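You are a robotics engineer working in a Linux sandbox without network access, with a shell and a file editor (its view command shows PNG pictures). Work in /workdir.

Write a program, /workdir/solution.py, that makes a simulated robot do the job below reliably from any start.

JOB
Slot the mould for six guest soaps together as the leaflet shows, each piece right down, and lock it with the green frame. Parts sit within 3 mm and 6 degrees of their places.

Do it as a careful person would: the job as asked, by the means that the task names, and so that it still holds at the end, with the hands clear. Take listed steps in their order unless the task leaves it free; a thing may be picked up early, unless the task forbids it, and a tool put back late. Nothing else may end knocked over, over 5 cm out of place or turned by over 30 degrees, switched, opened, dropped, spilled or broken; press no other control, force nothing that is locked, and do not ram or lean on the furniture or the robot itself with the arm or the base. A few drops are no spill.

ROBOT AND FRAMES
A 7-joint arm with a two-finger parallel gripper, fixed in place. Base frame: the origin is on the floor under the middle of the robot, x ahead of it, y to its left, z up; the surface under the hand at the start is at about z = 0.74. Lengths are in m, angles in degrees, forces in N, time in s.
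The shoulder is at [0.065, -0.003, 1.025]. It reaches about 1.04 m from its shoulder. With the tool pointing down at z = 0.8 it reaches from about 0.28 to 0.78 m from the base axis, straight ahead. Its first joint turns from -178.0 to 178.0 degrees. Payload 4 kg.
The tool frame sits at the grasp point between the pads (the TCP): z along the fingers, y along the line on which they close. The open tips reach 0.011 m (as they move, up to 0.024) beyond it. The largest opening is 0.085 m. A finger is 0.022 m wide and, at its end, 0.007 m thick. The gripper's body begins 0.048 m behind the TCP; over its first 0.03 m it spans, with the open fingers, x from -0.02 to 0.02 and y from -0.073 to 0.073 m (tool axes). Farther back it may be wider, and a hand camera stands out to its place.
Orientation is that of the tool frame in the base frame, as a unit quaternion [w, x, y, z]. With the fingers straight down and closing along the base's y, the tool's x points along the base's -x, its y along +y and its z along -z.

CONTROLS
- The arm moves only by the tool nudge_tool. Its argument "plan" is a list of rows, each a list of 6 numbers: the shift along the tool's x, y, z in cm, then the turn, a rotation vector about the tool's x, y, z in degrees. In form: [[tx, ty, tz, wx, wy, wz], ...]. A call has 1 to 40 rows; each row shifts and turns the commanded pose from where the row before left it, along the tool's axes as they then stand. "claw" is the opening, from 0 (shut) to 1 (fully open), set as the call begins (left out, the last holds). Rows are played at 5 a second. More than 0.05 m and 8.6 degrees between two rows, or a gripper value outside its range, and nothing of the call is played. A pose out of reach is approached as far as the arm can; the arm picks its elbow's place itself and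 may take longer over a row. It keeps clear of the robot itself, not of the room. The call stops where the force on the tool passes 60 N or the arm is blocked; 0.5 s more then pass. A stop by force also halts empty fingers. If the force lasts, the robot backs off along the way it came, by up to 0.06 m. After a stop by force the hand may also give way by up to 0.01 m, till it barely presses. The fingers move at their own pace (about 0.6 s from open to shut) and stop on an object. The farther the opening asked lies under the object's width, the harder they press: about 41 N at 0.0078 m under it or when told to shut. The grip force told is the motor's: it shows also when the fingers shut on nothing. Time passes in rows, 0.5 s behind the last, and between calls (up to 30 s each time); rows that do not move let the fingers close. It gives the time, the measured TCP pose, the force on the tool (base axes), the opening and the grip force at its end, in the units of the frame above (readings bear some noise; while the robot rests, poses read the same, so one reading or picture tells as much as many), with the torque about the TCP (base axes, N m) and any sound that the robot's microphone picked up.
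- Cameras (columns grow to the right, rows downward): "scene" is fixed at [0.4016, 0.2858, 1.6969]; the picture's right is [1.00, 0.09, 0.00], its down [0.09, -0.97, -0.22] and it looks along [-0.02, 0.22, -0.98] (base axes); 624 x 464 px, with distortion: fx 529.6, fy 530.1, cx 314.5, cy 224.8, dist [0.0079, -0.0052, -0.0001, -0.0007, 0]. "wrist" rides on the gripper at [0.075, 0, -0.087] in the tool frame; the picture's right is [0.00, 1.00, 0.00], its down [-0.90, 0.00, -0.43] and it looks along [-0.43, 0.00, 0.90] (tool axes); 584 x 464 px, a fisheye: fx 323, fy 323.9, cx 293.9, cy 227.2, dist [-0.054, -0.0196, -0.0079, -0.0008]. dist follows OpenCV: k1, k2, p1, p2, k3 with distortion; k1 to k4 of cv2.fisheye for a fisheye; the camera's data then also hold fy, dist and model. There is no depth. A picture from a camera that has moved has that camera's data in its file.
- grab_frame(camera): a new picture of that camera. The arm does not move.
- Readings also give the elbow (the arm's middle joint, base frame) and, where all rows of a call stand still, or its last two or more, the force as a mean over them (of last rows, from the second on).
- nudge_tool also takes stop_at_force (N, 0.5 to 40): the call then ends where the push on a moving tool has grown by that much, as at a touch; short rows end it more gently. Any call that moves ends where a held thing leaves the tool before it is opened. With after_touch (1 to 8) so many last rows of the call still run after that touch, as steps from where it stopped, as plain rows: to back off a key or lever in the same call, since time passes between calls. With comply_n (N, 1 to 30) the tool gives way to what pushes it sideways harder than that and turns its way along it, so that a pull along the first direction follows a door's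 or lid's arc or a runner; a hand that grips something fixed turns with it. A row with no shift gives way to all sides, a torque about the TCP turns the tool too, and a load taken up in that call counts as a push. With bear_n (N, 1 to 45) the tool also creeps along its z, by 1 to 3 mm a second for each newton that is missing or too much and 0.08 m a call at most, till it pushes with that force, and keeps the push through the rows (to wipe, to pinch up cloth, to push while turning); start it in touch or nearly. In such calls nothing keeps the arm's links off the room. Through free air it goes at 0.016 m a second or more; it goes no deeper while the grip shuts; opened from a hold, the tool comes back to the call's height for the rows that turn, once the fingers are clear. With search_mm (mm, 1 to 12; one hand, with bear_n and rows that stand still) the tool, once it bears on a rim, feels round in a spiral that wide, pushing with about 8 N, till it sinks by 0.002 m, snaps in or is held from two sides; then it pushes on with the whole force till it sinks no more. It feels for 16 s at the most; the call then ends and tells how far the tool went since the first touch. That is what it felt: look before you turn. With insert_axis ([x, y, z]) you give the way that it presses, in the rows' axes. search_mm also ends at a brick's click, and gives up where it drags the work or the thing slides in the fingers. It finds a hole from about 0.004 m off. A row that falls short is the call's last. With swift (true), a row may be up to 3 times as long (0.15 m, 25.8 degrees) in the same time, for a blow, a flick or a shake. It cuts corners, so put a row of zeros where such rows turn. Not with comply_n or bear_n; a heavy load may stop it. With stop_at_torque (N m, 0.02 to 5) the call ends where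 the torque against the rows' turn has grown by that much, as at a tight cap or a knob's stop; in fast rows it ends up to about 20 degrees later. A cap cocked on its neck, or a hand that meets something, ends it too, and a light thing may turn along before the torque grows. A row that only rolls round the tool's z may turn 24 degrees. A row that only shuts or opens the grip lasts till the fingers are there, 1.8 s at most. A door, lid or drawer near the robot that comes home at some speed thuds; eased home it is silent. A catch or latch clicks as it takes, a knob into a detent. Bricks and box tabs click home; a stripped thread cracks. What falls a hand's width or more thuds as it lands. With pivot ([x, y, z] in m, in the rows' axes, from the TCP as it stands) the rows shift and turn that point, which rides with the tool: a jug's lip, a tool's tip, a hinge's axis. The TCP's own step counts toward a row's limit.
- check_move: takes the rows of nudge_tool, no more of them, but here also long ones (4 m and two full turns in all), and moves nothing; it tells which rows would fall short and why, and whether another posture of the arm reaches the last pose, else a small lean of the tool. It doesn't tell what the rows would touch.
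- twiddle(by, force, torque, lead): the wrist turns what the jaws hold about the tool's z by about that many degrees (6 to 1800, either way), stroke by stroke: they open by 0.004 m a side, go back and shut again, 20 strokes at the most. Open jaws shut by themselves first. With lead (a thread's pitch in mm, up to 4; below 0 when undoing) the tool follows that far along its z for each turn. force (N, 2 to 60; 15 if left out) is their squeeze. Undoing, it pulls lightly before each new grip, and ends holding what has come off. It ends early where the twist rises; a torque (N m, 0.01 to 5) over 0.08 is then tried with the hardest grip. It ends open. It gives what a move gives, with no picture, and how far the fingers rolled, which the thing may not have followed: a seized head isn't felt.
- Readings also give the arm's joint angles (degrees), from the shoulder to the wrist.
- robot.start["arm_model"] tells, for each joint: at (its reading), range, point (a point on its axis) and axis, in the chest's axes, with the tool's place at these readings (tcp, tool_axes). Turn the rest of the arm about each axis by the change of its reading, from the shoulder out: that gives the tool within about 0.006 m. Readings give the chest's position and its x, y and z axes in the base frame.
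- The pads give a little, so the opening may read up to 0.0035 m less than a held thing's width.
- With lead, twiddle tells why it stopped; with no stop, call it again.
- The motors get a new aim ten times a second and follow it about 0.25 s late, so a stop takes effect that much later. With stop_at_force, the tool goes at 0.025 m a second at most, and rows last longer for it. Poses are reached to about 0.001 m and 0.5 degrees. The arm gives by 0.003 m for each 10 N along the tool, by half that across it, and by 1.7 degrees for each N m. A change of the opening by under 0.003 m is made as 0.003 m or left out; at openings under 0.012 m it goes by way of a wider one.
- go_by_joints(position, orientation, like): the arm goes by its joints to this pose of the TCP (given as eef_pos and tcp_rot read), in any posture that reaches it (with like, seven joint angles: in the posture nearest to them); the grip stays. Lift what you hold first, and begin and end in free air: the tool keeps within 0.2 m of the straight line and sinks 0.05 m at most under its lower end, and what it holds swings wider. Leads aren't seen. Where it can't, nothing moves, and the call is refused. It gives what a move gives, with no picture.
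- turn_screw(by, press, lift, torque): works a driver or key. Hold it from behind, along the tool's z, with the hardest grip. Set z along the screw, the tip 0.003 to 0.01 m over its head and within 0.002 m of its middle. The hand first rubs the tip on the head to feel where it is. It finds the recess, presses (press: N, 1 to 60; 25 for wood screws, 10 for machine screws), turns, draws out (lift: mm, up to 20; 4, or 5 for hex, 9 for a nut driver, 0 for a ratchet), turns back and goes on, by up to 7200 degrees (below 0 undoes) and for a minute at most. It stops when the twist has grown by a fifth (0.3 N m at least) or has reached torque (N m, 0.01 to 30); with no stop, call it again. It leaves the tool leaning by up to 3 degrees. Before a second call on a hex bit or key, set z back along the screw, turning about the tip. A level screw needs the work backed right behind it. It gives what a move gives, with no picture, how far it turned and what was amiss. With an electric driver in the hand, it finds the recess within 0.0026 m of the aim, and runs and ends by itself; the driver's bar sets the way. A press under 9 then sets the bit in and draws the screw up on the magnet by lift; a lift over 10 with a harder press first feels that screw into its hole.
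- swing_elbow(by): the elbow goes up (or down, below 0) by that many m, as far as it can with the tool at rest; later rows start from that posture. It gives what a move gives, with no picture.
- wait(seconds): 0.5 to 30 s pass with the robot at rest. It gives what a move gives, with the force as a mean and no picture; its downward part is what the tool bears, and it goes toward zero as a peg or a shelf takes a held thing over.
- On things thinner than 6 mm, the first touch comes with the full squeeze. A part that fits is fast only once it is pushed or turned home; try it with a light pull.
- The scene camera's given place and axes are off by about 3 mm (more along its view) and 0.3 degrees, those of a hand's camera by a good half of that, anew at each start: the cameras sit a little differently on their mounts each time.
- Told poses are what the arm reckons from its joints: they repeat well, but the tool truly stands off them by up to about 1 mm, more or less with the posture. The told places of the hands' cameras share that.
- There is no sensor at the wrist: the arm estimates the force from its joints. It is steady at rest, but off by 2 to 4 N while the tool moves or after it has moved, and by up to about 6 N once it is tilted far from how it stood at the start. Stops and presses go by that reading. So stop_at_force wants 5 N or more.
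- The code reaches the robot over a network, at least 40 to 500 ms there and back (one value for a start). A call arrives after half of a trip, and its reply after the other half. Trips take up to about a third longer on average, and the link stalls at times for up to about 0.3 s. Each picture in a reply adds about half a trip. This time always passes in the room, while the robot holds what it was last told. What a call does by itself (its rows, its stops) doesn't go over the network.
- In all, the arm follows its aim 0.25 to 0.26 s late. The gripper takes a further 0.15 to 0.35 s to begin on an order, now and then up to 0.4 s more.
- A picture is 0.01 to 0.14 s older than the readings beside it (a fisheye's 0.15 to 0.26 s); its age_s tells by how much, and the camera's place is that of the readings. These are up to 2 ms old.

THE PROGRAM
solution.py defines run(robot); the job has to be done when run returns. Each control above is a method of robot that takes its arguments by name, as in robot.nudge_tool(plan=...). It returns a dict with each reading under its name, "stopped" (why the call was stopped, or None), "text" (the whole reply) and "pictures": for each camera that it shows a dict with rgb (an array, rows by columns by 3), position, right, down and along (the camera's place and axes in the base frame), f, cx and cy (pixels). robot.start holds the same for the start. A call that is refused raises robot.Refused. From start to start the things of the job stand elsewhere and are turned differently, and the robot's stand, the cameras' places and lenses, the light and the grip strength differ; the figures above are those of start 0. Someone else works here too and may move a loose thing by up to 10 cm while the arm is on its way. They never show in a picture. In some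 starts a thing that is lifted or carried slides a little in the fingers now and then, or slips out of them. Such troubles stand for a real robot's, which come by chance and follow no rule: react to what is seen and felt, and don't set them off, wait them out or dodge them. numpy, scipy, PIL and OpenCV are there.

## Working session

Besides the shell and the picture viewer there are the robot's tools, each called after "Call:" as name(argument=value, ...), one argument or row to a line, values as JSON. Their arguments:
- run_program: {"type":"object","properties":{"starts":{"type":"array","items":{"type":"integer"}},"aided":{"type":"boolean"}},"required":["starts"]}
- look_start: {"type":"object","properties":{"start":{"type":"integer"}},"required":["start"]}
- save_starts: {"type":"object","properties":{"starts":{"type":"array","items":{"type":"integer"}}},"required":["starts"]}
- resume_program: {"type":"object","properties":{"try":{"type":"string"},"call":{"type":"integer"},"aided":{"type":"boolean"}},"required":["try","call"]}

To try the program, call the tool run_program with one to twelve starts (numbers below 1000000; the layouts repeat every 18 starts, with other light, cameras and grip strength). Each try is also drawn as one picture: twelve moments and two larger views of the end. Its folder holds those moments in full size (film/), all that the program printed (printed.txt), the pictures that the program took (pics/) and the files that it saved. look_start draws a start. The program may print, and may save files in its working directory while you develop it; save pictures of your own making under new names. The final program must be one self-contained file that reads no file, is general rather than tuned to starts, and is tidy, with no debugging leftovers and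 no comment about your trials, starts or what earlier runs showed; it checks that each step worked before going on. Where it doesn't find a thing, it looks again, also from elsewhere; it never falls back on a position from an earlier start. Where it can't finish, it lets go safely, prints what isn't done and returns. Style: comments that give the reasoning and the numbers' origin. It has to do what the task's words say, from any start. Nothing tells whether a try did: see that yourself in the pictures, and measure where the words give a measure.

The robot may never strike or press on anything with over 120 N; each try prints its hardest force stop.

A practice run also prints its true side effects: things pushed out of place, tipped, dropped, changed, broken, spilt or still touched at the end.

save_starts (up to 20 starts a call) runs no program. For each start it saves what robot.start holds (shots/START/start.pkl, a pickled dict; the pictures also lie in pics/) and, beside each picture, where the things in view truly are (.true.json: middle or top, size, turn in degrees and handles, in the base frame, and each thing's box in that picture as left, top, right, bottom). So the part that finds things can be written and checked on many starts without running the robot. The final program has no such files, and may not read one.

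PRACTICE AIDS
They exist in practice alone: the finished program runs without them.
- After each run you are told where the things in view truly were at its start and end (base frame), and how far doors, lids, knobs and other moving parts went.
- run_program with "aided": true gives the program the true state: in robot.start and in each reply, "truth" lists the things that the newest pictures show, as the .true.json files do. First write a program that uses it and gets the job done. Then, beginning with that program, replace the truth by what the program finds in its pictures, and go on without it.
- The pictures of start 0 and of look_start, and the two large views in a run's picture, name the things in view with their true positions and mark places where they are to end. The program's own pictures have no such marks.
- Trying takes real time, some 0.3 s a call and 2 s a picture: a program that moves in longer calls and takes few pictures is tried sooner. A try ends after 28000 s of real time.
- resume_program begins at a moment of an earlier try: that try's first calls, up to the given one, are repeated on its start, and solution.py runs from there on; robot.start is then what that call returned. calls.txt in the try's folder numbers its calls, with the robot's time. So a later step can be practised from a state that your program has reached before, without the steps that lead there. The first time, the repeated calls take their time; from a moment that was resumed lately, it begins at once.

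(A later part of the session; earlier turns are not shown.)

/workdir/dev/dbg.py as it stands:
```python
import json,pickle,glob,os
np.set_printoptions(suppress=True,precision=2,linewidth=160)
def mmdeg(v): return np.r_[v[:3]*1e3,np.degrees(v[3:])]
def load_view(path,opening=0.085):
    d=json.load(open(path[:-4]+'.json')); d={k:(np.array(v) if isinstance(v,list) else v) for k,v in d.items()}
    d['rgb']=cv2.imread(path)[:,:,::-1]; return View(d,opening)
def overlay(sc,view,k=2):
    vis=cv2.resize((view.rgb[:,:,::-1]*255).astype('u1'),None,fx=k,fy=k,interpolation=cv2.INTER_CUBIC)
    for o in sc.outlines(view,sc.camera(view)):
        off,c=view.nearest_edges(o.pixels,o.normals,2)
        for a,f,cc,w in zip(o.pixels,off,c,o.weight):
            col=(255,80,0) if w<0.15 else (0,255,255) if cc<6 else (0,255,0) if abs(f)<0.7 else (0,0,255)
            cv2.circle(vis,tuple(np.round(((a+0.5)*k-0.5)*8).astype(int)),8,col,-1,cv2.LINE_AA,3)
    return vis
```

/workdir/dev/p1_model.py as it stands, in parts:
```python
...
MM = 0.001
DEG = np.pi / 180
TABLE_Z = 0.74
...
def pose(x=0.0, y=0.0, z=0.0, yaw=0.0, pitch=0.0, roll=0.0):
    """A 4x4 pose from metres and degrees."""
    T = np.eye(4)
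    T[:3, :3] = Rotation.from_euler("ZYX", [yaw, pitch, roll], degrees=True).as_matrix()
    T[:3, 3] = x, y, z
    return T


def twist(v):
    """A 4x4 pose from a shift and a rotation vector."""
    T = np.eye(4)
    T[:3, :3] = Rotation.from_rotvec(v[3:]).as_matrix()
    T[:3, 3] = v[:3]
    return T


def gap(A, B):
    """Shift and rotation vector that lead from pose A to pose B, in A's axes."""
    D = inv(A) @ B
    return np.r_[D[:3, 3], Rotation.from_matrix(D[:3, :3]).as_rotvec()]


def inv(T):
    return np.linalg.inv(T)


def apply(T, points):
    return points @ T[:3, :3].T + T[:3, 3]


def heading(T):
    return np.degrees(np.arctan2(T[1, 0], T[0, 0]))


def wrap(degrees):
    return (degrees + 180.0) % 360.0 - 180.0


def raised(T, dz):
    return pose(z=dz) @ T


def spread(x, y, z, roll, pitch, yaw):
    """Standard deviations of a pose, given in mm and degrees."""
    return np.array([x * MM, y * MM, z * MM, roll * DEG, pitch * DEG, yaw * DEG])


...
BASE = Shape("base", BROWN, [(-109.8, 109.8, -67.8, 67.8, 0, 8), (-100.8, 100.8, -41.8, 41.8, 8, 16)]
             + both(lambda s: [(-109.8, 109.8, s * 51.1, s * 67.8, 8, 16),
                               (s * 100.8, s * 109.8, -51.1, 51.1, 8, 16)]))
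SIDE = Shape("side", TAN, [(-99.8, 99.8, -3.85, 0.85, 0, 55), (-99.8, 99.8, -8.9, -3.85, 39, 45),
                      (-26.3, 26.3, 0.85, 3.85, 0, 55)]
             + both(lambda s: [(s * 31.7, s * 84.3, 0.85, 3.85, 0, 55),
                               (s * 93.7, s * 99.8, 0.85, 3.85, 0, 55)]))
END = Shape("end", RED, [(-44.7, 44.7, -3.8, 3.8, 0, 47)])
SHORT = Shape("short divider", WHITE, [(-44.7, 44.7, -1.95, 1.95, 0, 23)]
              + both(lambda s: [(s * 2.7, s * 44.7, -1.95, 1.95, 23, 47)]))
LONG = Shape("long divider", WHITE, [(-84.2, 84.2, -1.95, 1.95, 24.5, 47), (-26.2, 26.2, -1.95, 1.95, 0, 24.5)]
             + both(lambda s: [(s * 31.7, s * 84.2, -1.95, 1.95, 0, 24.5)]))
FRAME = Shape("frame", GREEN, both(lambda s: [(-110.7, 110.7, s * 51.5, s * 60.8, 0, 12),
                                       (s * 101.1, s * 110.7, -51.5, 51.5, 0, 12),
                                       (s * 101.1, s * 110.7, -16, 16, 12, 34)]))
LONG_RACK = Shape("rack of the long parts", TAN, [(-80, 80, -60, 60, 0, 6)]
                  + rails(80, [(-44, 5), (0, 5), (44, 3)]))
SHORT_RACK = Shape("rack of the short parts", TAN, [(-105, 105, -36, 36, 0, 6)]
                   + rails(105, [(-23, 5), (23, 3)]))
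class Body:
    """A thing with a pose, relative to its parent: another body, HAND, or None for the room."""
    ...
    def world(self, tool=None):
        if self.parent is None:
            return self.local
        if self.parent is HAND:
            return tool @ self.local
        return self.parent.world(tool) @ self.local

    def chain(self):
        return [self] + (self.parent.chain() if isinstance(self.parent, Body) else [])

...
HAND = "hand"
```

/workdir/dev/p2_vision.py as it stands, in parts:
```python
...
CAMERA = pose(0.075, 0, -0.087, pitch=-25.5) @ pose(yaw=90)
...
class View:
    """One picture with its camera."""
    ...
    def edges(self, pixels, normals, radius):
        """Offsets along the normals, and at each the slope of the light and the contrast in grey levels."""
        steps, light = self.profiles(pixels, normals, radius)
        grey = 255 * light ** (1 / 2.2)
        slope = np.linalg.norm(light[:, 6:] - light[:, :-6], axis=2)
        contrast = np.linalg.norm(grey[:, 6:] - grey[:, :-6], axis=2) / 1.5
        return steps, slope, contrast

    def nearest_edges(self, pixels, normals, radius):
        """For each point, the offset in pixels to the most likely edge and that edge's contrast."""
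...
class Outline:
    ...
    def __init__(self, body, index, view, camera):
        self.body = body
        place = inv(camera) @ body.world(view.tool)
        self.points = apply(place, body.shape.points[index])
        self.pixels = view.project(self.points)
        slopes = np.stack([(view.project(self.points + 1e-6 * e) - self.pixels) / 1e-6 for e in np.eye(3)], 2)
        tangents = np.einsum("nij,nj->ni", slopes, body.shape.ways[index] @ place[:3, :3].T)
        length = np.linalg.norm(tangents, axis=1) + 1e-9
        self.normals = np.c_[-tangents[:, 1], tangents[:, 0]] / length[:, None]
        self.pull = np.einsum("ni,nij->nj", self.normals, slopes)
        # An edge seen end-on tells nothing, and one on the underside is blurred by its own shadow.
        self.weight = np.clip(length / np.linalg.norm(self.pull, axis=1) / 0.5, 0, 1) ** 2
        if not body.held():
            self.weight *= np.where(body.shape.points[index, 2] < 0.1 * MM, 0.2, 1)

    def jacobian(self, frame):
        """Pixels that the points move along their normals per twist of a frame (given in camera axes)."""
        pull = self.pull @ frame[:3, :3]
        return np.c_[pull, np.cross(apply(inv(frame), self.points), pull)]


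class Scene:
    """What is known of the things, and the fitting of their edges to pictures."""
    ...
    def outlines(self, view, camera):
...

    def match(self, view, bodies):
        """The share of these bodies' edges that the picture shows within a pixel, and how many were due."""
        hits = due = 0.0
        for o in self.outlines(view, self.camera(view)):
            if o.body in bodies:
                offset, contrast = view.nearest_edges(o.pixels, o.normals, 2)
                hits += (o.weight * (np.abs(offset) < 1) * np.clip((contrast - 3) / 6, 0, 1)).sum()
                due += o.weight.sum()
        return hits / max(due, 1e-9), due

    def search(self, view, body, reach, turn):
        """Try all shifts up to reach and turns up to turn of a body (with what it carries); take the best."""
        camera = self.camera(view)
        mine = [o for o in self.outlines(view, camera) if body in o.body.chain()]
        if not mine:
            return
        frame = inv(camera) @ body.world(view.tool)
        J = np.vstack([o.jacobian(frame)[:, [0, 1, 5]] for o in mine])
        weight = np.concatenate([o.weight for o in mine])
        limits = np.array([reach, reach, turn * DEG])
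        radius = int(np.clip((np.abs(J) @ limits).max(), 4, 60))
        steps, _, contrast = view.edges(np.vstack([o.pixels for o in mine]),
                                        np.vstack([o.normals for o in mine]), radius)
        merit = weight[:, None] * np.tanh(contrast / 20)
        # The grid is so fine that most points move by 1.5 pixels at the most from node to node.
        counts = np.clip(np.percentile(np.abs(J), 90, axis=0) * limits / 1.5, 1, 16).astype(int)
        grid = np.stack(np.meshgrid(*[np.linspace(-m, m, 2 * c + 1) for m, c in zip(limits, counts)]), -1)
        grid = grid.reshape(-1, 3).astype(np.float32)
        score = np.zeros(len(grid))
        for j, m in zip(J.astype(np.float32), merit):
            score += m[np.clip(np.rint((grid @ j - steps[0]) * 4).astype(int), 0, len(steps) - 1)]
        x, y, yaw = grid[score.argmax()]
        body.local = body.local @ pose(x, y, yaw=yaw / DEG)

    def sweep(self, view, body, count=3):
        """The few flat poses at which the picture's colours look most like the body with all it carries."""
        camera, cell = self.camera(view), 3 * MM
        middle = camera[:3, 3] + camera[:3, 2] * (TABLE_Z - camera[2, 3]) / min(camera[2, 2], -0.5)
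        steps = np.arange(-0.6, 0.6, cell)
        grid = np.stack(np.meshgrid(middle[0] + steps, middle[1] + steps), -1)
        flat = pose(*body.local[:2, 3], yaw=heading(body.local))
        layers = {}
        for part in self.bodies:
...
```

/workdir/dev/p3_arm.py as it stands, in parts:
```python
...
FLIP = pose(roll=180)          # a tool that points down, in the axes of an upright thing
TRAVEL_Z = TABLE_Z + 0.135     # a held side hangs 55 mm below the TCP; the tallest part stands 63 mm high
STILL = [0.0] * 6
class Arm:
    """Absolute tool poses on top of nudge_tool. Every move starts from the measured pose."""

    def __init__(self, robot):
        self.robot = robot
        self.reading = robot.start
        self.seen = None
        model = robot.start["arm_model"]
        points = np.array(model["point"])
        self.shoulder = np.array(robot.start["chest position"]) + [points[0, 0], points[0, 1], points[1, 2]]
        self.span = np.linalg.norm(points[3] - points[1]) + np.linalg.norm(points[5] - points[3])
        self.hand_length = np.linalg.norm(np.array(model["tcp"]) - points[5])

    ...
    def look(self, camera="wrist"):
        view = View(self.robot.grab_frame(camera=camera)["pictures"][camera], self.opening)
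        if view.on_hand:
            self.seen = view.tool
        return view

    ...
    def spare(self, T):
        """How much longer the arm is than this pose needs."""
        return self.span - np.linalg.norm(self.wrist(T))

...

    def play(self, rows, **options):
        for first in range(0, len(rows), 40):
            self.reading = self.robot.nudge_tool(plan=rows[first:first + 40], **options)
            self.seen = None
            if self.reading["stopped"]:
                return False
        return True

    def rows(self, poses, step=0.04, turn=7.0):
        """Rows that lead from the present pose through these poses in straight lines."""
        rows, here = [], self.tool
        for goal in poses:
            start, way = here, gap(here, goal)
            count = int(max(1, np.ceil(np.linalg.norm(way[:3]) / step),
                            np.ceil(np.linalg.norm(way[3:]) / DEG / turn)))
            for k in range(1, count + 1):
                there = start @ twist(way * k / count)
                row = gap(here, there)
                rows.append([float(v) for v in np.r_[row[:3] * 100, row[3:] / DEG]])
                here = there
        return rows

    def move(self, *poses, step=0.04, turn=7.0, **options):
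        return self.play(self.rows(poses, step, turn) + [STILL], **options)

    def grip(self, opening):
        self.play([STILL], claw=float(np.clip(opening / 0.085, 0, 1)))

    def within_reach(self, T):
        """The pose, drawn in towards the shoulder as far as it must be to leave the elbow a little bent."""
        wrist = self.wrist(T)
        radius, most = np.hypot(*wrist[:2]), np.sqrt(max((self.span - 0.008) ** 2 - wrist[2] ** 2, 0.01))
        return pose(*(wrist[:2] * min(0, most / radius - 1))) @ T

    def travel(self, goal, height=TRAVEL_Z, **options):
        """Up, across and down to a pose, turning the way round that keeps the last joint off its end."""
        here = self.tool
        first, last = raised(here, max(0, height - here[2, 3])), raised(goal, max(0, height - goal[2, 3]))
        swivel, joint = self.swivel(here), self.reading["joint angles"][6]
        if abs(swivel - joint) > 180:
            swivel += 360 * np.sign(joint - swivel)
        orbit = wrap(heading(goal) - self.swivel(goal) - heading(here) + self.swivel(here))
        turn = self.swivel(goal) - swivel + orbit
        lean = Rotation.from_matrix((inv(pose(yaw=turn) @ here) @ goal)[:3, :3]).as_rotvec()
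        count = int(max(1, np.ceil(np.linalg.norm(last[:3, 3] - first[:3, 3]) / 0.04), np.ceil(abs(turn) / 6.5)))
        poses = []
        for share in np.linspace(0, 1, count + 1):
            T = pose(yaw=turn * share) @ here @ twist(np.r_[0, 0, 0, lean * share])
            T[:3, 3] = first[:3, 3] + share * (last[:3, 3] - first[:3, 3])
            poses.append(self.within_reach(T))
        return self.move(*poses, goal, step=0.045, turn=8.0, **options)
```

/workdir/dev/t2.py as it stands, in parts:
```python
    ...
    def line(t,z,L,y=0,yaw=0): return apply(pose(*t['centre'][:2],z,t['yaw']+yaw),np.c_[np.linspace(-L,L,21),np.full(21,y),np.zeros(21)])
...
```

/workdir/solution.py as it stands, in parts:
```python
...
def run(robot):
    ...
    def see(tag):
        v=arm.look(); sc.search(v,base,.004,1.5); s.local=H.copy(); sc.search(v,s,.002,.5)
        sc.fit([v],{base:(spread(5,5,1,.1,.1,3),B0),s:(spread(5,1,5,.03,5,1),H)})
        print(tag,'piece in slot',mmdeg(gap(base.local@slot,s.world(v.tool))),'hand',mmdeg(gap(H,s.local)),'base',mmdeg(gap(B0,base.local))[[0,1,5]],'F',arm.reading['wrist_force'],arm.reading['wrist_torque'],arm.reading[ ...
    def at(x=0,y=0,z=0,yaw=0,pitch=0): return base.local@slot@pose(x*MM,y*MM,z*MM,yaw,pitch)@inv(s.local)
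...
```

```bash
cd /workdir; python3 - <<'EOF'
s=open('dev/p2_vision.py').read()
a=s.index('    def match(self, view, bodies):'); b=s.index('    def sweep(self')
s=s[:a]+'''    def match(self, view, bodies):
        """The share of these bodies' edges that the picture shows within a pixel.

        A thing that was shifted along its length still matches with its long edges, so the edges that
        run along and across are counted apart and the worse share is told.
        """
        hits, due = np.zeros(2), np.zeros(2)
        for o in self.outlines(view, self.camera(view)):
            if o.body in bodies:
                offset, contrast = view.nearest_edges(o.pixels, o.normals, 2)
                hit = (np.abs(offset) < 1) * np.clip((contrast - 3) / 6, 0, 1)
                kinds = np.c_[o.ways[:, 0], 1 - o.ways[:, 0]] * o.weight[:, None]
                hits, due = hits + hit @ kinds, due + kinds.sum(0)
        overall = hits.sum() / max(due.sum(), 10)
        return ((hits + 5 * overall) / (due + 5)).min()

    def search(self, view, body, limits):
        """Try all poses of a body (with what it carries) within limits, in three of its six ways."""
        camera = self.camera(view)
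        mine = [o for o in self.outlines(view, camera) if body in o.body.chain()]
        if not mine:
            return
        ways = np.flatnonzero(limits)
        J = np.vstack([o.jacobian(inv(camera) @ body.world(view.tool))[:, ways] for o in mine])
        # Edges across the body are few, but they alone tell where it is along its length.
        weight = np.concatenate([o.weight * (2 - o.ways[:, 0]) for o in mine])
        radius = int(np.clip((np.abs(J) @ limits[ways]).max(), 4, 60))
        steps, _, contrast = view.edges(np.vstack([o.pixels for o in mine]),
                                        np.vstack([o.normals for o in mine]), radius)
        merit = weight[:, None] * np.tanh(contrast / 20)
        # The grid is so fine that most points move by 1.5 pixels at the most from node to node.
        counts = np.clip(np.percentile(np.abs(J), 97, axis=0) * limits[ways] / 1.5, 1, 16).astype(int)
        grid = np.stack(np.meshgrid(*[np.linspace(-1, 1, 2 * c + 1) for c in counts]), -1).reshape(-1, len(ways))
        # Among poses that look alike, the one nearest to the present one wins.
        score = -np.linalg.norm(grid, axis=1)
        grid = (grid * limits[ways]).astype(np.float32)
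        for j, m in zip(J.astype(np.float32), merit):
            score += m[np.clip(np.rint((grid @ j - steps[0]) * 4).astype(int), 0, len(steps) - 1)]
        body.local = body.local @ twist(np.eye(6)[:, ways] @ grid[score.argmax()])

'''+s[b:]
s=s.replace('''        self.body = body
        place =''','''        self.body, self.ways = body, body.shape.ways[index]
        place =''').replace("body.shape.ways[index] @ place","self.ways @ place")
open('dev/p2_vision.py','w').write(s)

s=open('dev/p3_arm.py').read()
s=s.replace('''"""Absolute tool poses on top of nudge_tool. Every move starts from the measured pose."""''','''"""Absolute tool poses on top of nudge_tool, whose rows add up from the last commanded pose."""''')
s=s.replace('''        self.seen = None
        model =''','''        self.seen = None
        self.aim = self.tool
        model =''')
a=s.index('    def play(self'); b=s.index('    def grip(self')
s=s[:a]+'''    def play(self, rows, **options):
        """Play rows; tells whether they ran to their end."""
        for first in range(0, len(rows), 40):
            plan = rows[first:first + 40]
            self.reading, self.seen = self.robot.nudge_tool(plan=plan, **options), None
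            if self.reading["stopped"]:
                say("   stopped:", self.reading["stopped"], self.reading["wrist_force"])  #DBG
                self.aim = self.tool
                return False
            for row in plan:
                self.aim = self.aim @ twist(np.r_[np.divide(row[:3], 100), np.multiply(row[3:], DEG)])
        return True

    def move(self, *poses, step=0.04, turn=7.0, **options):
        """Go through these poses in straight lines, by at most step and turn a row."""
        rows, here = [], self.aim
        for goal in poses:
            start, way = here, gap(here, goal)
            count = int(max(1, np.ceil(np.linalg.norm(way[:3]) / step),
                            np.ceil(np.linalg.norm(way[3:]) / DEG / turn)))
            for k in range(1, count + 1):
                there = start @ twist(way * k / count)
                row = gap(here, there)
                rows.append([float(v) for v in np.r_[row[:3] * 100, row[3:] / DEG]])
                here = there
        done = self.play(rows + [STILL], **options)
        say("      landed", mmdeg(gap(self.aim, self.tool)), "F", self.reading["wrist_force"], "spare %.3f" % self.spare(self.aim))  #DBG
        return done

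'''+s[b:]
a=s.index('    def travel(self')
s=s[:a]+'''    def travel(self, goal, pivot=np.eye(4), **options):
        """Up, across and down to a pose, turning the way round that keeps the last joint off its end.

        The pivot, a pose in the tool frame, goes across in a straight line.
        """
        here = self.aim
        height = max(TRAVEL_Z, here[2, 3], goal[2, 3])
        first, last = raised(here, height - here[2, 3]) @ pivot, raised(goal, height - goal[2, 3]) @ pivot
        swivel, joint = self.swivel(here), self.reading["joint angles"][6]
        if abs(swivel - joint) > 180:
            swivel += 360 * np.sign(joint - swivel)
        orbit = wrap(heading(goal) - self.swivel(goal) - heading(here) + self.swivel(here))
        turn = self.swivel(goal) - swivel + orbit
        lean = Rotation.from_matrix((inv(pose(yaw=turn) @ here) @ goal)[:3, :3]).as_rotvec()
        count = int(max(1, np.ceil(np.linalg.norm(last[:3, 3] - first[:3, 3]) / 0.03), np.ceil(abs(turn) / 6.5)))
        poses = []
        for share in np.linspace(0, 1, count + 1):
            T = pose(yaw=turn * share) @ here @ twist(np.r_[0, 0, 0, lean * share]) @ pivot
            T[:3, 3] = first[:3, 3] + share * (last[:3, 3] - first[:3, 3])
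            poses.append(self.within_reach(T @ inv(pivot)))
        done = self.move(*poses, goal, step=0.04, turn=8.0, **options)
        # In free air the tool lands within a millimetre or so; more means that the sum of rows went astray.
        miss = gap(self.aim, self.tool)
        if np.linalg.norm(miss[:3]) > 2 * MM or np.linalg.norm(miss[3:]) > DEG:
            say("   resync", mmdeg(miss))  #DBG
            self.aim = self.tool
        return done
'''
open('dev/p3_arm.py','w').write(s)
EOF
cat > dev/p4_job.py <<'EOF'


# ---------------------------------------------------------------- the job

class Fit:
    """How a kind of piece is held and how it enters the mould; lengths are given in mm.

    grips: places for the TCP; thickness: what the pads close on; half: how far its ends are from its
    middle; rims: heights over its seat at which it can be caught; lead: how far it is shifted lengthwise
    to bring one end clear; guide and marks: the parts that receive it, and where.
    """

    def __init__(self, grips, thickness, half, rims, lead, guide=None, marks=(), turns=(0, 180)):
        self.grips, self.guide, self.turns = grips, guide, turns
        self.thickness, self.half, self.lead = thickness * MM, half * MM, lead * MM
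        self.rims, self.marks = np.multiply(rims, MM), np.multiply(marks, MM)


FITS = {
    # The pads span the ledge; only one way round do the grooves face inwards.
    SIDE: Fit([pose(0, -0.0025, 0.055)], 12.8, 99.8, [8], 0.8, turns=(0,)),
    END: Fit([pose(z=0.045)], 7.6, 44.7, [47], 0.6, SIDE, [(44.7, 0, 47), (-44.7, 0, 47)]),
    SHORT: Fit([pose(z=0.045)], 3.9, 44.7, [47], 0.6, SIDE, [(44.7, 0, 47), (-44.7, 0, 47)]),
    LONG: Fit([pose(z=0.045)], 3.9, 84.2, [47, 23], 0.4, SHORT, [(29, 0, 35), (-29, 0, 35)]),
    # Held by a tab, so high that the inner finger stays above the mould's end. It fits round the mould,
    # so it is shifted the other way.
    FRAME: Fit([pose(s * 0.1059, 0, 0.037, yaw=90) for s in (1, -1)], 9.6, 101.1, [10], -0.8, SIDE,
               [(x, y, 10) for x in (100, -100) for y in (50, -50)]),
}

# The leaflet's steps 2 to 6, with the seats in the base's axes.
STEPS = [(SIDE, [pose(yaw=a) @ pose(0, -0.0464, 0.008) for a in (0, 180)]),
         (END, [pose(x, 0, 0.016, yaw=90) for x in (0.089, -0.089)]),
         (SHORT, [pose(x, 0, 0.016, yaw=90) for x in (0.029, -0.029)]),
         (LONG, [pose(z=0.016)]),
         (FRAME, [pose(z=0.053)])]

OPEN = 0.026          # leaves 6 mm round the thickest grip and still fits into a cell of the mould
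SPARE = 0.014         # of the arm's length is kept in hand, so that the elbow never locks straight
ON_TABLE = spread(5, 5, 1, 0.1, 0.1, 3)
IN_RACK = spread(3, 3, 0.5, 0.5, 0.1, 1)
IN_MOULD = spread(0.5, 0.5, 0.15, 0.7, 0.1, 0.4)


class Unfinished(Exception):
    pass


class Dropped(Exception):
    pass


def level(T, z):
    return pose(T[0, 3], T[1, 3], z, yaw=heading(T))


def stance(half, shift, across, heights):
    """A piece's pose over its seat from a lengthwise shift and the y and z of its ends, first end first."""
    return pose(shift, np.mean(across), np.mean(heights), yaw=(across[0] - across[1]) / (2 * half) / DEG,
                pitch=(heights[1] - heights[0]) / (2 * half) / DEG)


class Job:
    def __init__(self, robot):
        self.arm, self.scene = Arm(robot), Scene()
        origin = pose(z=TABLE_Z)
        self.base, self.frame = Body(BASE, origin), Body(FRAME, origin)
        long_rack, short_rack = Body(LONG_RACK, origin), Body(SHORT_RACK, origin)
        self.racks = [long_rack, short_rack]
        self.pieces = [Body(shape, pose(0, y, 0.006), long_rack)
                       for shape, y in ((SIDE, 0), (SIDE, -0.044), (LONG, 0.044))]
        self.pieces += [Body(shape, pose(x, y, 0.006), short_rack)
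                        for shape, y in ((END, -0.023), (SHORT, 0.023)) for x in (0.061, -0.061)]
        self.pieces.append(self.frame)
        self.scene.bodies = [self.base] + self.racks + self.pieces
        self.seats = {}
        self.held = self.hold = None
        self.vantage = 0

    # ------------------------------------------------------------ looking

    def family(self, body):
        return [b for b in self.scene.bodies if body in b.chain()]

    def beliefs(self, body):
        """How far a thing on the table, and each piece seated in it, may stand from where it was last seen."""
        free = {body: (ON_TABLE, level(body.local, TABLE_Z))}
        for piece, seat in self.seats.items():
            if piece.parent is body:
                free[piece] = (IN_MOULD, level(piece.local, seat[2, 3]))
        return free

    def settle(self, view, body, reach=6, turn=2.5):
        """Fit a thing that lies within reach (mm) and turn of its last place; tells whether it is there."""
        before = {b: b.local for b in self.family(body)}
        self.scene.search(view, body, spread(reach, reach, 0, 0, 0, turn))
        self.scene.fit([view], {body: self.beliefs(body)[body]}, radii=(4, 3))
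        self.scene.fit([view], self.beliefs(body), radii=(2.5, 2, 1.5, 1.5))
        share = self.scene.match(view, [b for b in before if b not in self.racks])
        say("   settle", body.shape.name, "match %.2f" % share, "moved", mmdeg(gap(before[body], body.local)))  #DBG
        snap(self, view, "settle")  #DBG
        if share < 0.5:
            for b, local in before.items():
                b.local = local
        return share >= 0.5

    def overhead(self, T, height=0.16, turn=0):
        """A tool pose from which the hand camera looks down on this place, from its far side."""
        way = T[:2, 3] - self.arm.shoulder[:2]
        facing = np.degrees(np.arctan2(way[1], way[0])) + turn
        return self.arm.within_reach(pose(*T[:2, 3], TABLE_Z + height, yaw=facing) @ FLIP)

    def views(self):
        """Pictures of the whole work place: from where the arm is, then with the arm out to either side."""
        fixed = self.arm.look("scene")
        yield fixed
        eye, along = fixed.told[:3, 3], fixed.told[:3, 2]
        x, y, _ = eye + along * (TABLE_Z - eye[2]) / along[2] - self.arm.shoulder
        for swing in (-30, 30, 0):
            self.arm.travel(pose(*self.arm.shoulder[:2], TABLE_Z + 0.28, yaw=np.arctan2(y, x) / DEG + swing)
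                            @ pose(x=0.45, pitch=-25) @ FLIP)
            yield self.arm.look("scene")
            yield self.arm.look()

    def find(self, body):
        """Find a thing anywhere on the table by its colours, and make sure of it by its edges from close by."""
        for view in self.views():
            for score, place in self.scene.sweep(view, body, count=2):
                say("   sweep", body.shape.name, "%.2f" % score, place[:2, 3], "%.0f" % heading(place))  #DBG
                if score > 0.2 and np.linalg.norm(place[:2, 3] - self.arm.shoulder[:2]) < 0.85:
                    body.local = place
                    self.arm.travel(self.overhead(place))
                    if self.settle(self.arm.look(), body, reach=14, turn=5):
                        return
        raise Unfinished(f"the {body.shape.name} was not found")

    def calibrate(self):
        """Fit the hand camera's seat: only with the right one does the base stay put as the hand turns."""
        for _ in range(3):
            views = []
            for turn in (-90, 0, 90):
                self.arm.travel(self.overhead(self.base.local, 0.14, turn))
                views.append(self.arm.look())
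            if self.settle(views[1], self.base):
                self.scene.fit(views, self.beliefs(self.base), radii=(7, 5, 4, 3, 2, 1.5, 1.5),
                               mount=spread(2, 2, 2, 0.2, 0.2, 0.2), slack=spread(*[0.15] * 3, *[0.02] * 3))
                say("mount", mmdeg(self.scene.mount), [round(self.scene.match(v, [self.base]), 2) for v in views])  #DBG
                if min(self.scene.match(view, [self.base]) for view in views) > 0.6:
                    return
            self.scene.mount = np.zeros(6)
            self.find(self.base)
        raise Unfinished("the hand camera's pictures of the base do not agree")

    def take_stock(self, rack):
        """Find a rack, then each piece in it by itself, and which way round it stands."""
        self.find(rack)
        view = self.arm.look()
        for piece in self.family(rack)[1:]:
            place, tries = piece.world(), []
            piece.parent = None
            for turn in (0, 180) if piece.shape is SIDE else (0,):
                piece.local = place @ pose(yaw=turn)
                self.scene.search(view, piece, spread(6, 2, 0, 0, 0, 0.7))
                self.scene.fit([view], {piece: IN_RACK})
                tries.append((self.scene.match(view, [piece]), piece.local))
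            piece.local = max(tries, key=lambda t: t[0])[1]
            say("   stock", piece.shape.name, [round(t[0], 2) for t in tries], mmdeg(gap(place, piece.local)), vs_truth(self, piece))  #DBG
        snap(self, view, "stock")  #DBG

    # ------------------------------------------------------------ planning

    def strain(self, T):
        """0 for a tool pose that is easily reached; grows by 1 for each mm or degree too far."""
        return max(0, SPARE - self.arm.spare(T)) / MM + max(0, abs(self.arm.swivel(T)) - 150)

    def holds(self, shape):
        """Tool poses on a piece, with their lean: leaning about the closing line lends the arm reach."""
        return [(grip @ pose(yaw=turn, pitch=lean) @ FLIP, abs(lean)) for grip in FITS[shape].grips
                for turn in (0, 180) for lean in (0, 5, -5, 10, -10, 15, -15)]

    def plan(self, piece, seats):
        """The hold on a piece and the seat for it that strain the arm least and turn the hand least."""
        fit, options = FITS[piece.shape], []
        for hold, lean in self.holds(piece.shape):
            start = raised(piece.world() @ hold, 0.04)
            for seat in seats:
                for turn in fit.turns:
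                    end = raised(self.base.local @ seat @ pose(yaw=turn) @ hold, fit.rims[0] + 0.015)
                    swivels = self.arm.swivel(start), self.arm.swivel(end)
                    cost = (5 * (self.strain(start) + self.strain(end)) + lean
                            + 0.01 * (abs(swivels[0] - swivels[1]) + abs(swivels[0])))
                    options.append((cost, hold, seat @ pose(yaw=turn)))
        return min(options, key=lambda o: o[0])

    def free_seats(self, shape):
        taken = [seat[:3, 3] for piece, seat in self.seats.items() if piece.shape is shape]
        return [seat for kind, seats in STEPS if kind is shape for seat in seats
                if all(np.linalg.norm(seat[:3, 3] - t) > 0.01 for t in taken)]

    def out_of_reach(self, place):
        """The worst strain that the empty seats would ask for with the base at this place."""
        return max([0] + [min(self.strain(raised(place @ seat @ hold, FITS[shape].rims[0] + 0.015))
                              for hold, lean in self.holds(shape) if lean == 0)
                          for shape, _ in STEPS for seat in self.free_seats(shape)])

    def room(self, body, shift, others):
        """The least gap in plan between a thing and the others as it is shifted over the table."""
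        points = np.vstack([apply(pose(*shift * share) @ body.world(), body.shape.points[::4]) for share in (0.5, 1)])
        gaps = [np.inf]
        for other in others:
            there = apply(inv(other.world()), points)[:, :2]
            gaps.append(np.maximum(other.shape.low[:2] - there, there - other.shape.high[:2]).max(1).min())
        return min(gaps)

    def shifts(self):
        """Shifts over the table towards the robot, shortest first."""
        way = self.arm.shoulder[:2] - self.base.local[:2, 3]
        inward = np.arctan2(way[1], way[0])
        return [length * np.array([np.cos(inward + a * DEG), np.sin(inward + a * DEG)])
                for length in np.arange(0.005, 0.2, 0.005) for a in (0, 12, -12, 25, -25, 40, -40, 55, -55)]

    def bring_near(self):
        """Draw the mould in by its first side till every seat is within reach, the frame out of its way."""
        if self.out_of_reach(self.base.local) < 2:
            return
        fixed = [b for b in self.scene.bodies if b.chain()[-1] not in (self.base, self.frame)]
        shift = next((s for s in self.shifts() if self.room(self.base, s, fixed) > 4 * MM
                      and self.out_of_reach(pose(*s) @ self.base.local) == 0), None)
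        if shift is None:
            raise Unfinished("the mould is out of reach and hemmed in")
        say("bring near", shift * 1e3, "room to frame %.3f" % self.room(self.base, shift, [self.frame]))  #DBG
        if self.room(self.base, shift, [self.frame]) < 4 * MM:
            drawn = Body(BASE, pose(*shift) @ self.base.local)
            aside = next((s for s in self.shifts() if self.room(self.frame, s, fixed) > 3 * MM
                          and self.room(Body(FRAME, pose(*s) @ self.frame.local), 0 * s, [drawn]) > 10 * MM), shift)
            self.slide(self.frame, aside)
        sides = [p for p in self.seats if p.shape is SIDE]
        self.slide(min(sides, key=lambda p: np.linalg.norm(p.world()[:3, 3] - self.arm.shoulder)), shift)

    def slide(self, handle, shift):
        """Grip a piece where it stands and draw it, with what it is seated in, over the table."""
        thing = handle.chain()[-1]
        hold = min(self.holds(handle.shape), key=lambda h: h[1] + 0.01 * abs(self.arm.swivel(handle.world() @ h[0]))
                   + 5 * self.strain(raised(handle.world() @ h[0], 0.04)))[0]
        if self.close_on(handle, hold):
            start = self.arm.tool
            self.arm.move(pose(*shift) @ self.arm.aim, step=0.005, stop_at_force=20)
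            thing.local = pose(*(self.arm.tool - start)[:2, 3]) @ thing.local
            self.let_go()
            if not self.settle(self.arm.look(), thing, turn=5):
                self.find(thing)

    # ------------------------------------------------------------ handling

    def spot(self, view, piece):
        """Fit a piece that is about to be gripped; tells whether it stands where it was last seen."""
        if piece.parent is self.base:
            return self.settle(view, self.base)
        if piece is self.frame:
            return self.settle(view, piece)
        before = piece.local
        self.scene.search(view, piece, spread(5, 3, 0, 0, 0, 1))
        self.scene.fit([view], {piece: (IN_RACK, level(piece.local, before[2, 3]))})
        share = self.scene.match(view, [piece])
        say("   spot", piece.shape.name, "match %.2f" % share, mmdeg(gap(before, piece.local)), vs_truth(self, piece))  #DBG
        snap(self, view, "spot")  #DBG
        return share > 0.4

    def close_on(self, piece, hold):
        """Look at a piece from just above, go down and shut the fingers; tells whether they hold it."""
        self.arm.travel(raised(piece.world() @ hold, 0.04), claw=OPEN / 0.085)
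        if not self.spot(self.arm.look(), piece):
            if piece.chain()[-1] not in (self.base, self.frame):
                raise Unfinished(f"a {piece.shape.name} has left its rack")
            self.find(piece.chain()[-1])
            return False
        grasp = piece.world() @ hold
        self.arm.move(raised(grasp, 0.03))
        if self.arm.move(grasp, step=0.005, stop_at_force=10):
            self.arm.grip(0)
            say("   width %.4f" % self.arm.opening, self.arm.reading["grip_force"], self.arm.reading["wrist_force"])  #DBG
            if self.gripping(piece):
                return True
        self.let_go()
        return False

    def gripping(self, piece):
        return -3.5 * MM < self.arm.opening - FITS[piece.shape].thickness < 2 * MM

    def let_go(self):
        self.arm.grip(OPEN)
        self.arm.move(raised(self.arm.aim, 0.045), step=0.015)

    def pick(self, piece, hold):
        if not self.close_on(piece, hold):
            return False
        # The pads square the piece up between them, so the planned hold is the best guess of it.
        self.seats.pop(piece, None)
        self.held, self.hold = piece, hold
        piece.parent, piece.local = HAND, inv(hold)
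        if not self.arm.move(raised(self.arm.aim, 0.025), step=0.008):
            raise Dropped
        return True

    def watch_held(self, view):
        """Fit the held piece. The pads fix it across the closing line; within their plane it may slide."""
        piece = self.held
        if not self.gripping(piece):
            raise Dropped
        if piece is self.frame:
            limits, leeway = spread(0, 3, 3, 2, 0, 0), spread(0.7, 3, 5, 3, 2, 0.5)
        else:
            limits, leeway = spread(3, 0, 3, 0, 2, 0), spread(2, 0.7, 2, 0.05, 2, 0.3)
        slid = gap(inv(self.hold), piece.local) * (limits > 0)
        self.scene.search(view, piece, limits)
        self.scene.fit([view], {piece: (leeway, inv(self.hold) @ twist(slid))})
        say("   held match %.2f" % self.scene.match(view, [piece]), mmdeg(gap(inv(self.hold), piece.local)), "w %.4f" % self.arm.opening)  #DBG

    def gate(self, piece, seat):
        """The seat, moved to where the parts that receive the piece really stand."""
        fit = FITS[piece.shape]
        if fit.guide is None:
            return seat
        guides = [p for p in self.seats if p.shape is fit.guide]
        drift = []
        for mark in apply(seat, fit.marks):
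            guide = min(guides, key=lambda p: np.linalg.norm(self.seats[p][:2, 3] - mark[:2]))
            drift.append(apply(inv(seat) @ guide.local @ inv(self.seats[guide]), mark)[:2])
        drift = np.array(drift) - fit.marks[:, :2]
        turn = (drift[:, 1] @ fit.marks[:, 0]) / (fit.marks[:, 0] @ fit.marks[:, 0])
        return seat @ pose(*drift.mean(0), yaw=turn / DEG)

    def insert(self, piece, seat):
        """Lower the held piece into its seat; tells whether it got there.

        Nothing is chamfered and the play is under a millimetre, about the arm's own step. So the piece
        goes in one end first, that end shifted clear of its wall; then it is shifted back to bring the
        other end clear, and levelled. Each of these steps is a light touch that a picture checks. If the
        piece was caught on a rim, it is lifted and tried again a little to one side.
        """
        fit = FITS[piece.shape]
        rim = fit.rims[0]
        # The end that the camera sees best goes first.
        lead_end = pose(yaw=0 if (self.hold @ CAMERA)[0, 3] > 0 else 180)
        tips = np.array([[fit.half, 0, 0], [-fit.half, 0, 0]])

        def tool_at(shift, across, heights):
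            return (self.base.local @ self.gate(piece, seat) @ lead_end
                    @ stance(fit.half, shift, across, heights) @ lead_end @ inv(piece.local))

        def ends(tag=""):
            view = self.arm.look()
            self.watch_held(view)
            if not self.settle(view, self.base, reach=4, turn=1.5):
                return None
            there = inv(self.base.local @ self.gate(piece, seat) @ lead_end) @ piece.world(view.tool) @ lead_end
            say(tag, "x %.2f" % (there[0, 3] * 1e3), "y", apply(there, tips)[:, 1] * 1e3, "z", apply(there, tips)[:, 2] * 1e3, "F", self.arm.reading["wrist_force"], "gate", mmdeg(gap(seat, self.gate(piece, seat)))[[0, 1, 5]])  #DBG
            return apply(there, tips)

        for _ in range(4):
            self.arm.travel(tool_at(0, (0, 0), (rim + 0.015,) * 2), pivot=piece.local)
            if ends("hover") is not None:
                break
            self.find(self.base)
        else:
            return False
        clear, deep = 2 * MM, -3 * MM
        stages = [(-fit.lead, (1, 1), (rim + clear, rim + 2 * clear - deep), (rim + deep, rim + clear)),
                  (fit.lead, (0, 1), (rim + deep, rim + clear), (rim + deep, rim + deep))]
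        stages += [(0, (1, 1), (r + clear,) * 2, (r + deep,) * 2) for r in fit.rims[1:]]
        self.arm.move(tool_at(stages[0][0], (0, 0), stages[0][2]), step=0.005, stop_at_force=10)
        if ends("above") is None:
            return False
        for shift, dithered, before, after in stages:
            for n, (along, across) in enumerate(DITHER):
                aside = np.multiply(dithered, across * MM)
                offset = shift + along * MM * (np.sign(shift) or 1)
                self.arm.move(tool_at(offset, aside, before), step=0.004, stop_at_force=12)
                self.arm.move(tool_at(offset, aside, after), step=0.0015, stop_at_force=10)
                seen = ends(f"PECK {piece.shape.name} {np.array(after) * 1e3} try {n}")
                if seen is None:
                    return False
                if (seen[:, 2] < np.array(after) + 1.6 * MM).all():
                    break
                self.arm.move(raised(self.arm.aim, 0.002))
            else:
                return False
        self.arm.move(tool_at(0, (0, 0), after), step=0.002)
        self.arm.move(tool_at(0, (0, 0), (4 * MM, 4 * MM)), step=0.004, stop_at_force=12)
        self.arm.move(tool_at(0, (0, 0), (-MM, -MM)), step=0.0015, stop_at_force=12)
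        seen = ends("HOME")
        return seen is not None and (seen[:, 2] < 1.5 * MM).all()

    def is_home(self, piece):
        """Look at a piece from aside and tell whether it stands right down in its seat."""
        seat = self.seats[piece]
        self.arm.travel(self.arm.within_reach(pose(z=TABLE_Z + 0.15 - self.arm.aim[2, 3]) @ self.arm.aim
                                              @ pose(y=0.06 * np.sign((inv(self.arm.aim) @ self.base.local)[1, 3] or 1))))
        view = self.arm.look()
        self.settle(view, self.base)
        self.scene.fit([view], {piece: spread(2, 2, 3, 2, 2, 1)})
        say("CHECK", piece.shape.name, "match %.2f" % self.scene.match(view, [piece]), mmdeg(gap(seat, piece.local)), vs_truth(self, piece))  #DBG
        snap(self, view, "check")  #DBG
        return True

    def fit_next(self, shape):
        loose = [p for p in self.pieces if p.shape is shape and p not in self.seats]
        for _ in range(5):
            if self.seats:
                self.bring_near()
            (cost, hold, seat), piece = min(((self.plan(p, self.free_seats(shape)), p) for p in loose),
                                            key=lambda o: o[0][0])
            say("==", shape.name, "cost %.1f" % cost, "clock", self.arm.reading["clock"])  #DBG
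            if not self.pick(piece, hold):
                continue
            if not self.insert(piece, seat):
                raise Unfinished(f"a {shape.name} did not go in")
            piece.local, piece.parent = inv(self.base.local) @ piece.world(self.arm.tool), self.base
            self.seats[piece], self.held = seat, None
            self.let_go()
            if self.is_home(piece):
                return
        raise Unfinished(f"a {shape.name} could not be gripped")

    def do(self):
        self.find(self.base)
        self.calibrate()
        self.find(self.frame)
        for rack in self.racks:
            self.take_stock(rack)
        for shape, seats in STEPS:
            for _ in seats:
                self.fit_next(shape)
        self.arm.move(self.arm.within_reach(raised(self.arm.aim, 0.05)))


DITHER = [(0, 0), (0, 0), (0.4, 0.6), (0.4, -0.6), (0.8, 0), (-0.6, 0), (0.8, 1.2), (0.8, -1.2), (1.4, 0.3), (1.4, -0.3)]


def run(robot):
    job = Job(robot)
    try:
        job.do()
    except Unfinished as reason:
        print("Not done:", reason)
    except Dropped:
        print("DROPPED", job.arm.reading["text"])
        job.arm.look("scene"); job.arm.look()
EOF
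cat >> dev/dbg.py <<'EOF'
def say(*a): print(*a)
SNAP=[0]
def snap(job,view,tag):
    SNAP[0]+=1
    d=dict(lens={k:v for k,v in view.lens.items()},opening=view.opening,mount=job.scene.mount,tag=tag,
           bodies=[(b.shape.name,b.local,None if b.parent is None else 'hand' if b.parent is HAND else job.scene.bodies.index(b.parent)) for b in job.scene.bodies])
    d['lens']['rgb']=cv2.imencode('.png',np.asarray(view.lens['rgb']))[1].tobytes()
    pickle.dump(d,open('snap%03d.pkl'%SNAP[0],'wb')); print('      [snap %d]'%SNAP[0])
def unsnap(path):
    d=pickle.load(open(path,'rb')); d['lens']['rgb']=cv2.imdecode(np.frombuffer(d['lens']['rgb'],'u1'),1)
    sc=Scene(); sc.mount=d['mount']; sh={s.name:s for s in (BASE,SIDE,END,SHORT,LONG,FRAME,LONG_RACK,SHORT_RACK)}
    sc.bodies=[Body(sh[n],l) for n,l,p in d['bodies']]
    for b,(n,l,p) in zip(sc.bodies,d['bodies']): b.parent=None if p is None else HAND if p=='hand' else sc.bodies[p]
    return sc,View(d['lens'],d['opening'])
def vs_truth(job,piece): return ''
EOF
cat > dev/build.sh <<'EOF'
#!/bin/bash
cd /workdir
if [ "$1" = final ]; then cat dev/p0_head.py dev/p1_model.py dev/p2_vision.py dev/p3_arm.py dev/p4_job.py | grep -v '#DBG' > solution.py
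else cat dev/p1_model.py dev/p2_vision.py dev/p3_arm.py dev/dbg.py dev/p4_job.py > solution.py; fi
python3 -m py_compile solution.py && wc -l solution.py
EOF
chmod +x dev/build.sh; dev/build.sh
```

```text
1056 solution.py
```

Call:
run_program(
  starts=[13],
)

```text
start 13: the program ran to its end; ended at 38 s after 22 calls; force stops 0; side effects: none; picture: runs/009_start13/film.png
truly, at the start (base frame, m): mould base middle [0.441, 0.47, 0.748], turned -41.0 degrees; mould side middle [0.183, 0.581, 0.773], turned -135.0 degrees; mould side middle [0.214, 0.55, 0.773], turned -135.0 degrees; mould end middle [0.45, 0.228, 0.769], turned -45.0 degrees; mould end middle [0.536, 0.314, 0.769], turned -45.0 degrees; short divider middle [0.482, 0.195, 0.769], turned -45.0 degrees; short divider middle [0.568, 0.282, 0.769], turned -45.0 degrees; long divider middle [0.247, 0.517, 0.77], turned 45.0 degrees; clamping frame middle [0.311, 0.332, 0.757], turned 154.0 degrees
truly, at the end (base frame, m): mould base middle [0.441, 0.47, 0.748], turned -41.0 degrees; mould side middle [0.183, 0.581, 0.773], turned -135.0 degrees; mould side middle [0.214, 0.55, 0.773], turned -135.0 degrees; mould end middle [0.45, 0.228, 0.769], turned -45.0 degrees; mould end middle [0.536, 0.314, 0.769], turned -45.0 degrees; short divider middle [0.482, 0.195, 0.769], turned -45.0 degrees; short divider middle [0.568, 0.282, 0.769], turned -45.0 degrees; long divider middle [0.247, 0.517, 0.77], turned 45.0 degrees; clamping frame middle [0.311, 0.332, 0.757], turned 154.0 degrees; leaflet middle [0.588, 0.673, 0.873], turned -40.0 degrees
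resync [-142.7   119.68 -159.      0.11    0.05  -51.44]
   settle base match 0.99 moved [ 6.68  1.85  1.63 -0.03  0.02  1.1 ]
      [snap 1]
      landed [ 124.67  141.21 -179.1     0.53    0.6  -139.34] F [-1.7, 0.4, 0.3] spare 0.106
   resync [ 124.67  141.21 -179.1     0.53    0.6  -139.34]
      landed [-140.18  123.72 -179.6    -0.05    0.37  -48.44] F [-1.0, 0.1, 1.0] spare 0.106
   resync [-140.18  123.72 -179.6    -0.05    0.37  -48.44]
      landed [-123.35 -139.71 -179.2    -0.48    0.41   41.15] F [0.3, -1.0, 0.7] spare 0.106
   resync [-123.35 -139.71 -179.2    -0.48    0.41   41.15]
   settle base match 1.00 moved [ 0.29 -0.41  0.3  -0.01  0.01 -0.01]
      [snap 2]
mount [ 0.57 -0.78  1.43 -0.01 -0.07 -0.06] [np.float64(0.86), np.float64(0.99), np.float64(0.85)]
   sweep frame 0.51 [0.31 0.33] 156
      landed [  38.    114.05 -160.3    -0.37    1.25  -37.8 ] F [-1.1, -3.1, -0.2] spare 0.279
   resync [  38.    114.05 -160.3    -0.37    1.25  -37.8 ]
   settle frame match 0.90 moved [ 0.96 -2.58 -1.21 -0.05 -0.12 -1.78]
      [snap 3]
   sweep rack of the long parts 0.43 [0.21 0.55] -132
      landed [-189.84  268.39 -160.1    -0.6     0.98  -16.59] F [-1.1, 0.6, -0.1] spare 0.132
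   resync [-189.84  268.39 -160.1    -0.6     0.98  -16.59]
   settle rack of the long parts match 0.91 moved [-0.4   0.63  0.54  0.02 -0.   -2.93]
      [snap 4]
   stock side [np.float64(0.8), np.float64(0.84)] [  0.35   0.13   0.    -0.    -0.   179.84] 
   stock side [np.float64(0.96), np.float64(0.13)] [ 0.45  0.08  0.    0.   -0.   -0.  ] 
   stock long divider [np.float64(0.69)] [ 0.25 -0.04 -0.01 -0.    0.   -0.05] 
      [snap 5]
   sweep rack of the short parts 0.33 [0.51 0.26] -132
      landed [-0.27 -0.59  0.5   0.33  0.09  0.25] F [-0.5, 0.8, 0.6] spare 0.185
   settle rack of the short parts match 0.91 moved [-2.35  1.53  1.22  0.04  0.09 -2.83]
      [snap 6]
   stock end [np.float64(0.93)] [ 0.09 -0.15 -0.28  0.09  0.02  0.24] 
   stock end [np.float64(0.96)] [ 0.36 -0.15  0.16  0.04  0.   -0.13] 
   stock short divider [np.float64(0.98)] [-0.27 -0.11  0.01  0.04 -0.    0.02] 
   stock short divider [np.float64(1.0)] [ 0.11 -0.04 -0.02  0.15 -0.   -0.07] 
      [snap 7]
== side cost 0.9 clock 31.8
      landed [  0.43 410.72 -59.32   0.55   0.22  14.21] F [-1.0, 0.8, 0.3] spare 0.124
   resync [  0.43 410.72 -59.32   0.55   0.22  14.21]
   spot side match 0.26 [-2.72  3.12 -0.24 -0.11  0.01  0.44] 
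      [snap 8]
Not done: a side has left its rack
```

```bash
cd /workdir; head -c 1200 runs/009_start13/printed.txt; echo; cut -c1-300 runs/009_start13/calls.txt | head -30; grep -n "def play" -A16 solution.py; grep -n "def tool" -A10 solution.py | head -14
```

```text
   sweep base 0.82 [0.44 0.47] 138
      landed [-142.7   119.68 -159.      0.11    0.05  -51.44] F [-1.3, 1.2, -1.6] spare 0.099
   resync [-142.7   119.68 -159.      0.11    0.05  -51.44]
   settle base match 0.99 moved [ 6.68  1.85  1.63 -0.03  0.02  1.1 ]
      [snap 1]
      landed [ 124.67  141.21 -179.1     0.53    0.6  -139.34] F [-1.7, 0.4, 0.3] spare 0.106
   resync [ 124.67  141.21 -179.1     0.53    0.6  -139.34]
      landed [-140.18  123.72 -179.6    -0.05    0.37  -48.44] F [-1.0, 0.1, 1.0] spare 0.106
   resync [-140.18  123.72 -179.6    -0.05    0.37  -48.44]
      landed [-123.35 -139.71 -179.2    -0.48    0.41   41.15] F [0.3, -1.0, 0.7] spare 0.106
   resync [-123.35 -139.71 -179.2    -0.48    0.41   41.15]
   settle base match 1.00 moved [ 0.29 -0.41  0.3  -0.01  0.01 -0.01]
      [snap 2]
mount [ 0.57 -0.78  1.43 -0.01 -0.07 -0.06] [np.float64(0.86), np.float64(0.99), np.float64(0.85)]
   sweep frame 0.51 [0.31 0.33] 156
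      landed [  38.    114.05 -160.3    -0.37    1.25  -37.8 ] F [-1.1, -3.1, -0.2] spare 0.279
   resync [  38.    114.05 -160.3    -0.37    1.25  -37.8 ]
   settle frame match 0.90 moved [ 0.96 -2.58 -1.21 -0.05 -0.12 -1.78]
      [snap 3]
 
1 0.1 s grab_frame
2 4.8 s nudge_tool
3 4.9 s grab_frame
4 6.9 s nudge_tool
5 7.0 s grab_frame
6 8.1 s nudge_tool
7 8.1 s grab_frame
8 9.2 s nudge_tool
9 9.2 s grab_frame
10 12.8 s grab_frame
11 15.4 s nudge_tool
12 15.5 s grab_frame
13 16.5 s grab_frame
14 20.8 s nudge_tool
15 20.9 s grab_frame
16 21.8 s grab_frame
17 24.8 s grab_frame
18 31.8 s nudge_tool
19 31.8 s grab_frame
20 33.2 s grab_frame
21 37.8 s nudge_tool
22 37.9 s grab_frame
515:    def play(self, rows, **options):
516-        """Play rows; tells whether they ran to their end."""
517-        for first in range(0, len(rows), 40):
518-            plan = rows[first:first + 40]
519-            self.reading, self.seen = self.robot.nudge_tool(plan=plan, **options), None
520-            if self.reading["stopped"]:
521-                say("   stopped:", self.reading["stopped"], self.reading["wrist_force"])  #DBG
522-                self.aim = self.tool
523-                return False
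524-            for row in plan:
525-                self.aim = self.aim @ twist(np.r_[np.divide(row[:3], 100), np.multiply(row[3:], DEG)])
526-        return True
527-
528-    def move(self, *poses, step=0.04, turn=7.0, **options):
529-        """Go through these poses in straight lines, by at most step and turn a row."""
530-        rows, here = [], self.aim
531-        for goal in poses:
484:    def tool(self):
485-        """The tool's pose; a hand picture tells its turn ten times finer than the readings do."""
486-        if self.seen is not None:
487-            return self.seen
488-        w, x, y, z = self.reading["tcp_rot"]
489-        T = pose(*self.reading["eef_pos"])
490-        T[:3, :3] = Rotation.from_quat([x, y, z, w]).as_matrix()
491-        return T
492-
493-    @property
494-    def opening(self):
--
955:        def tool_at(shift, across, heights):
956-            return (self.base.local @ self.gate(piece, seat) @ lead_end
```

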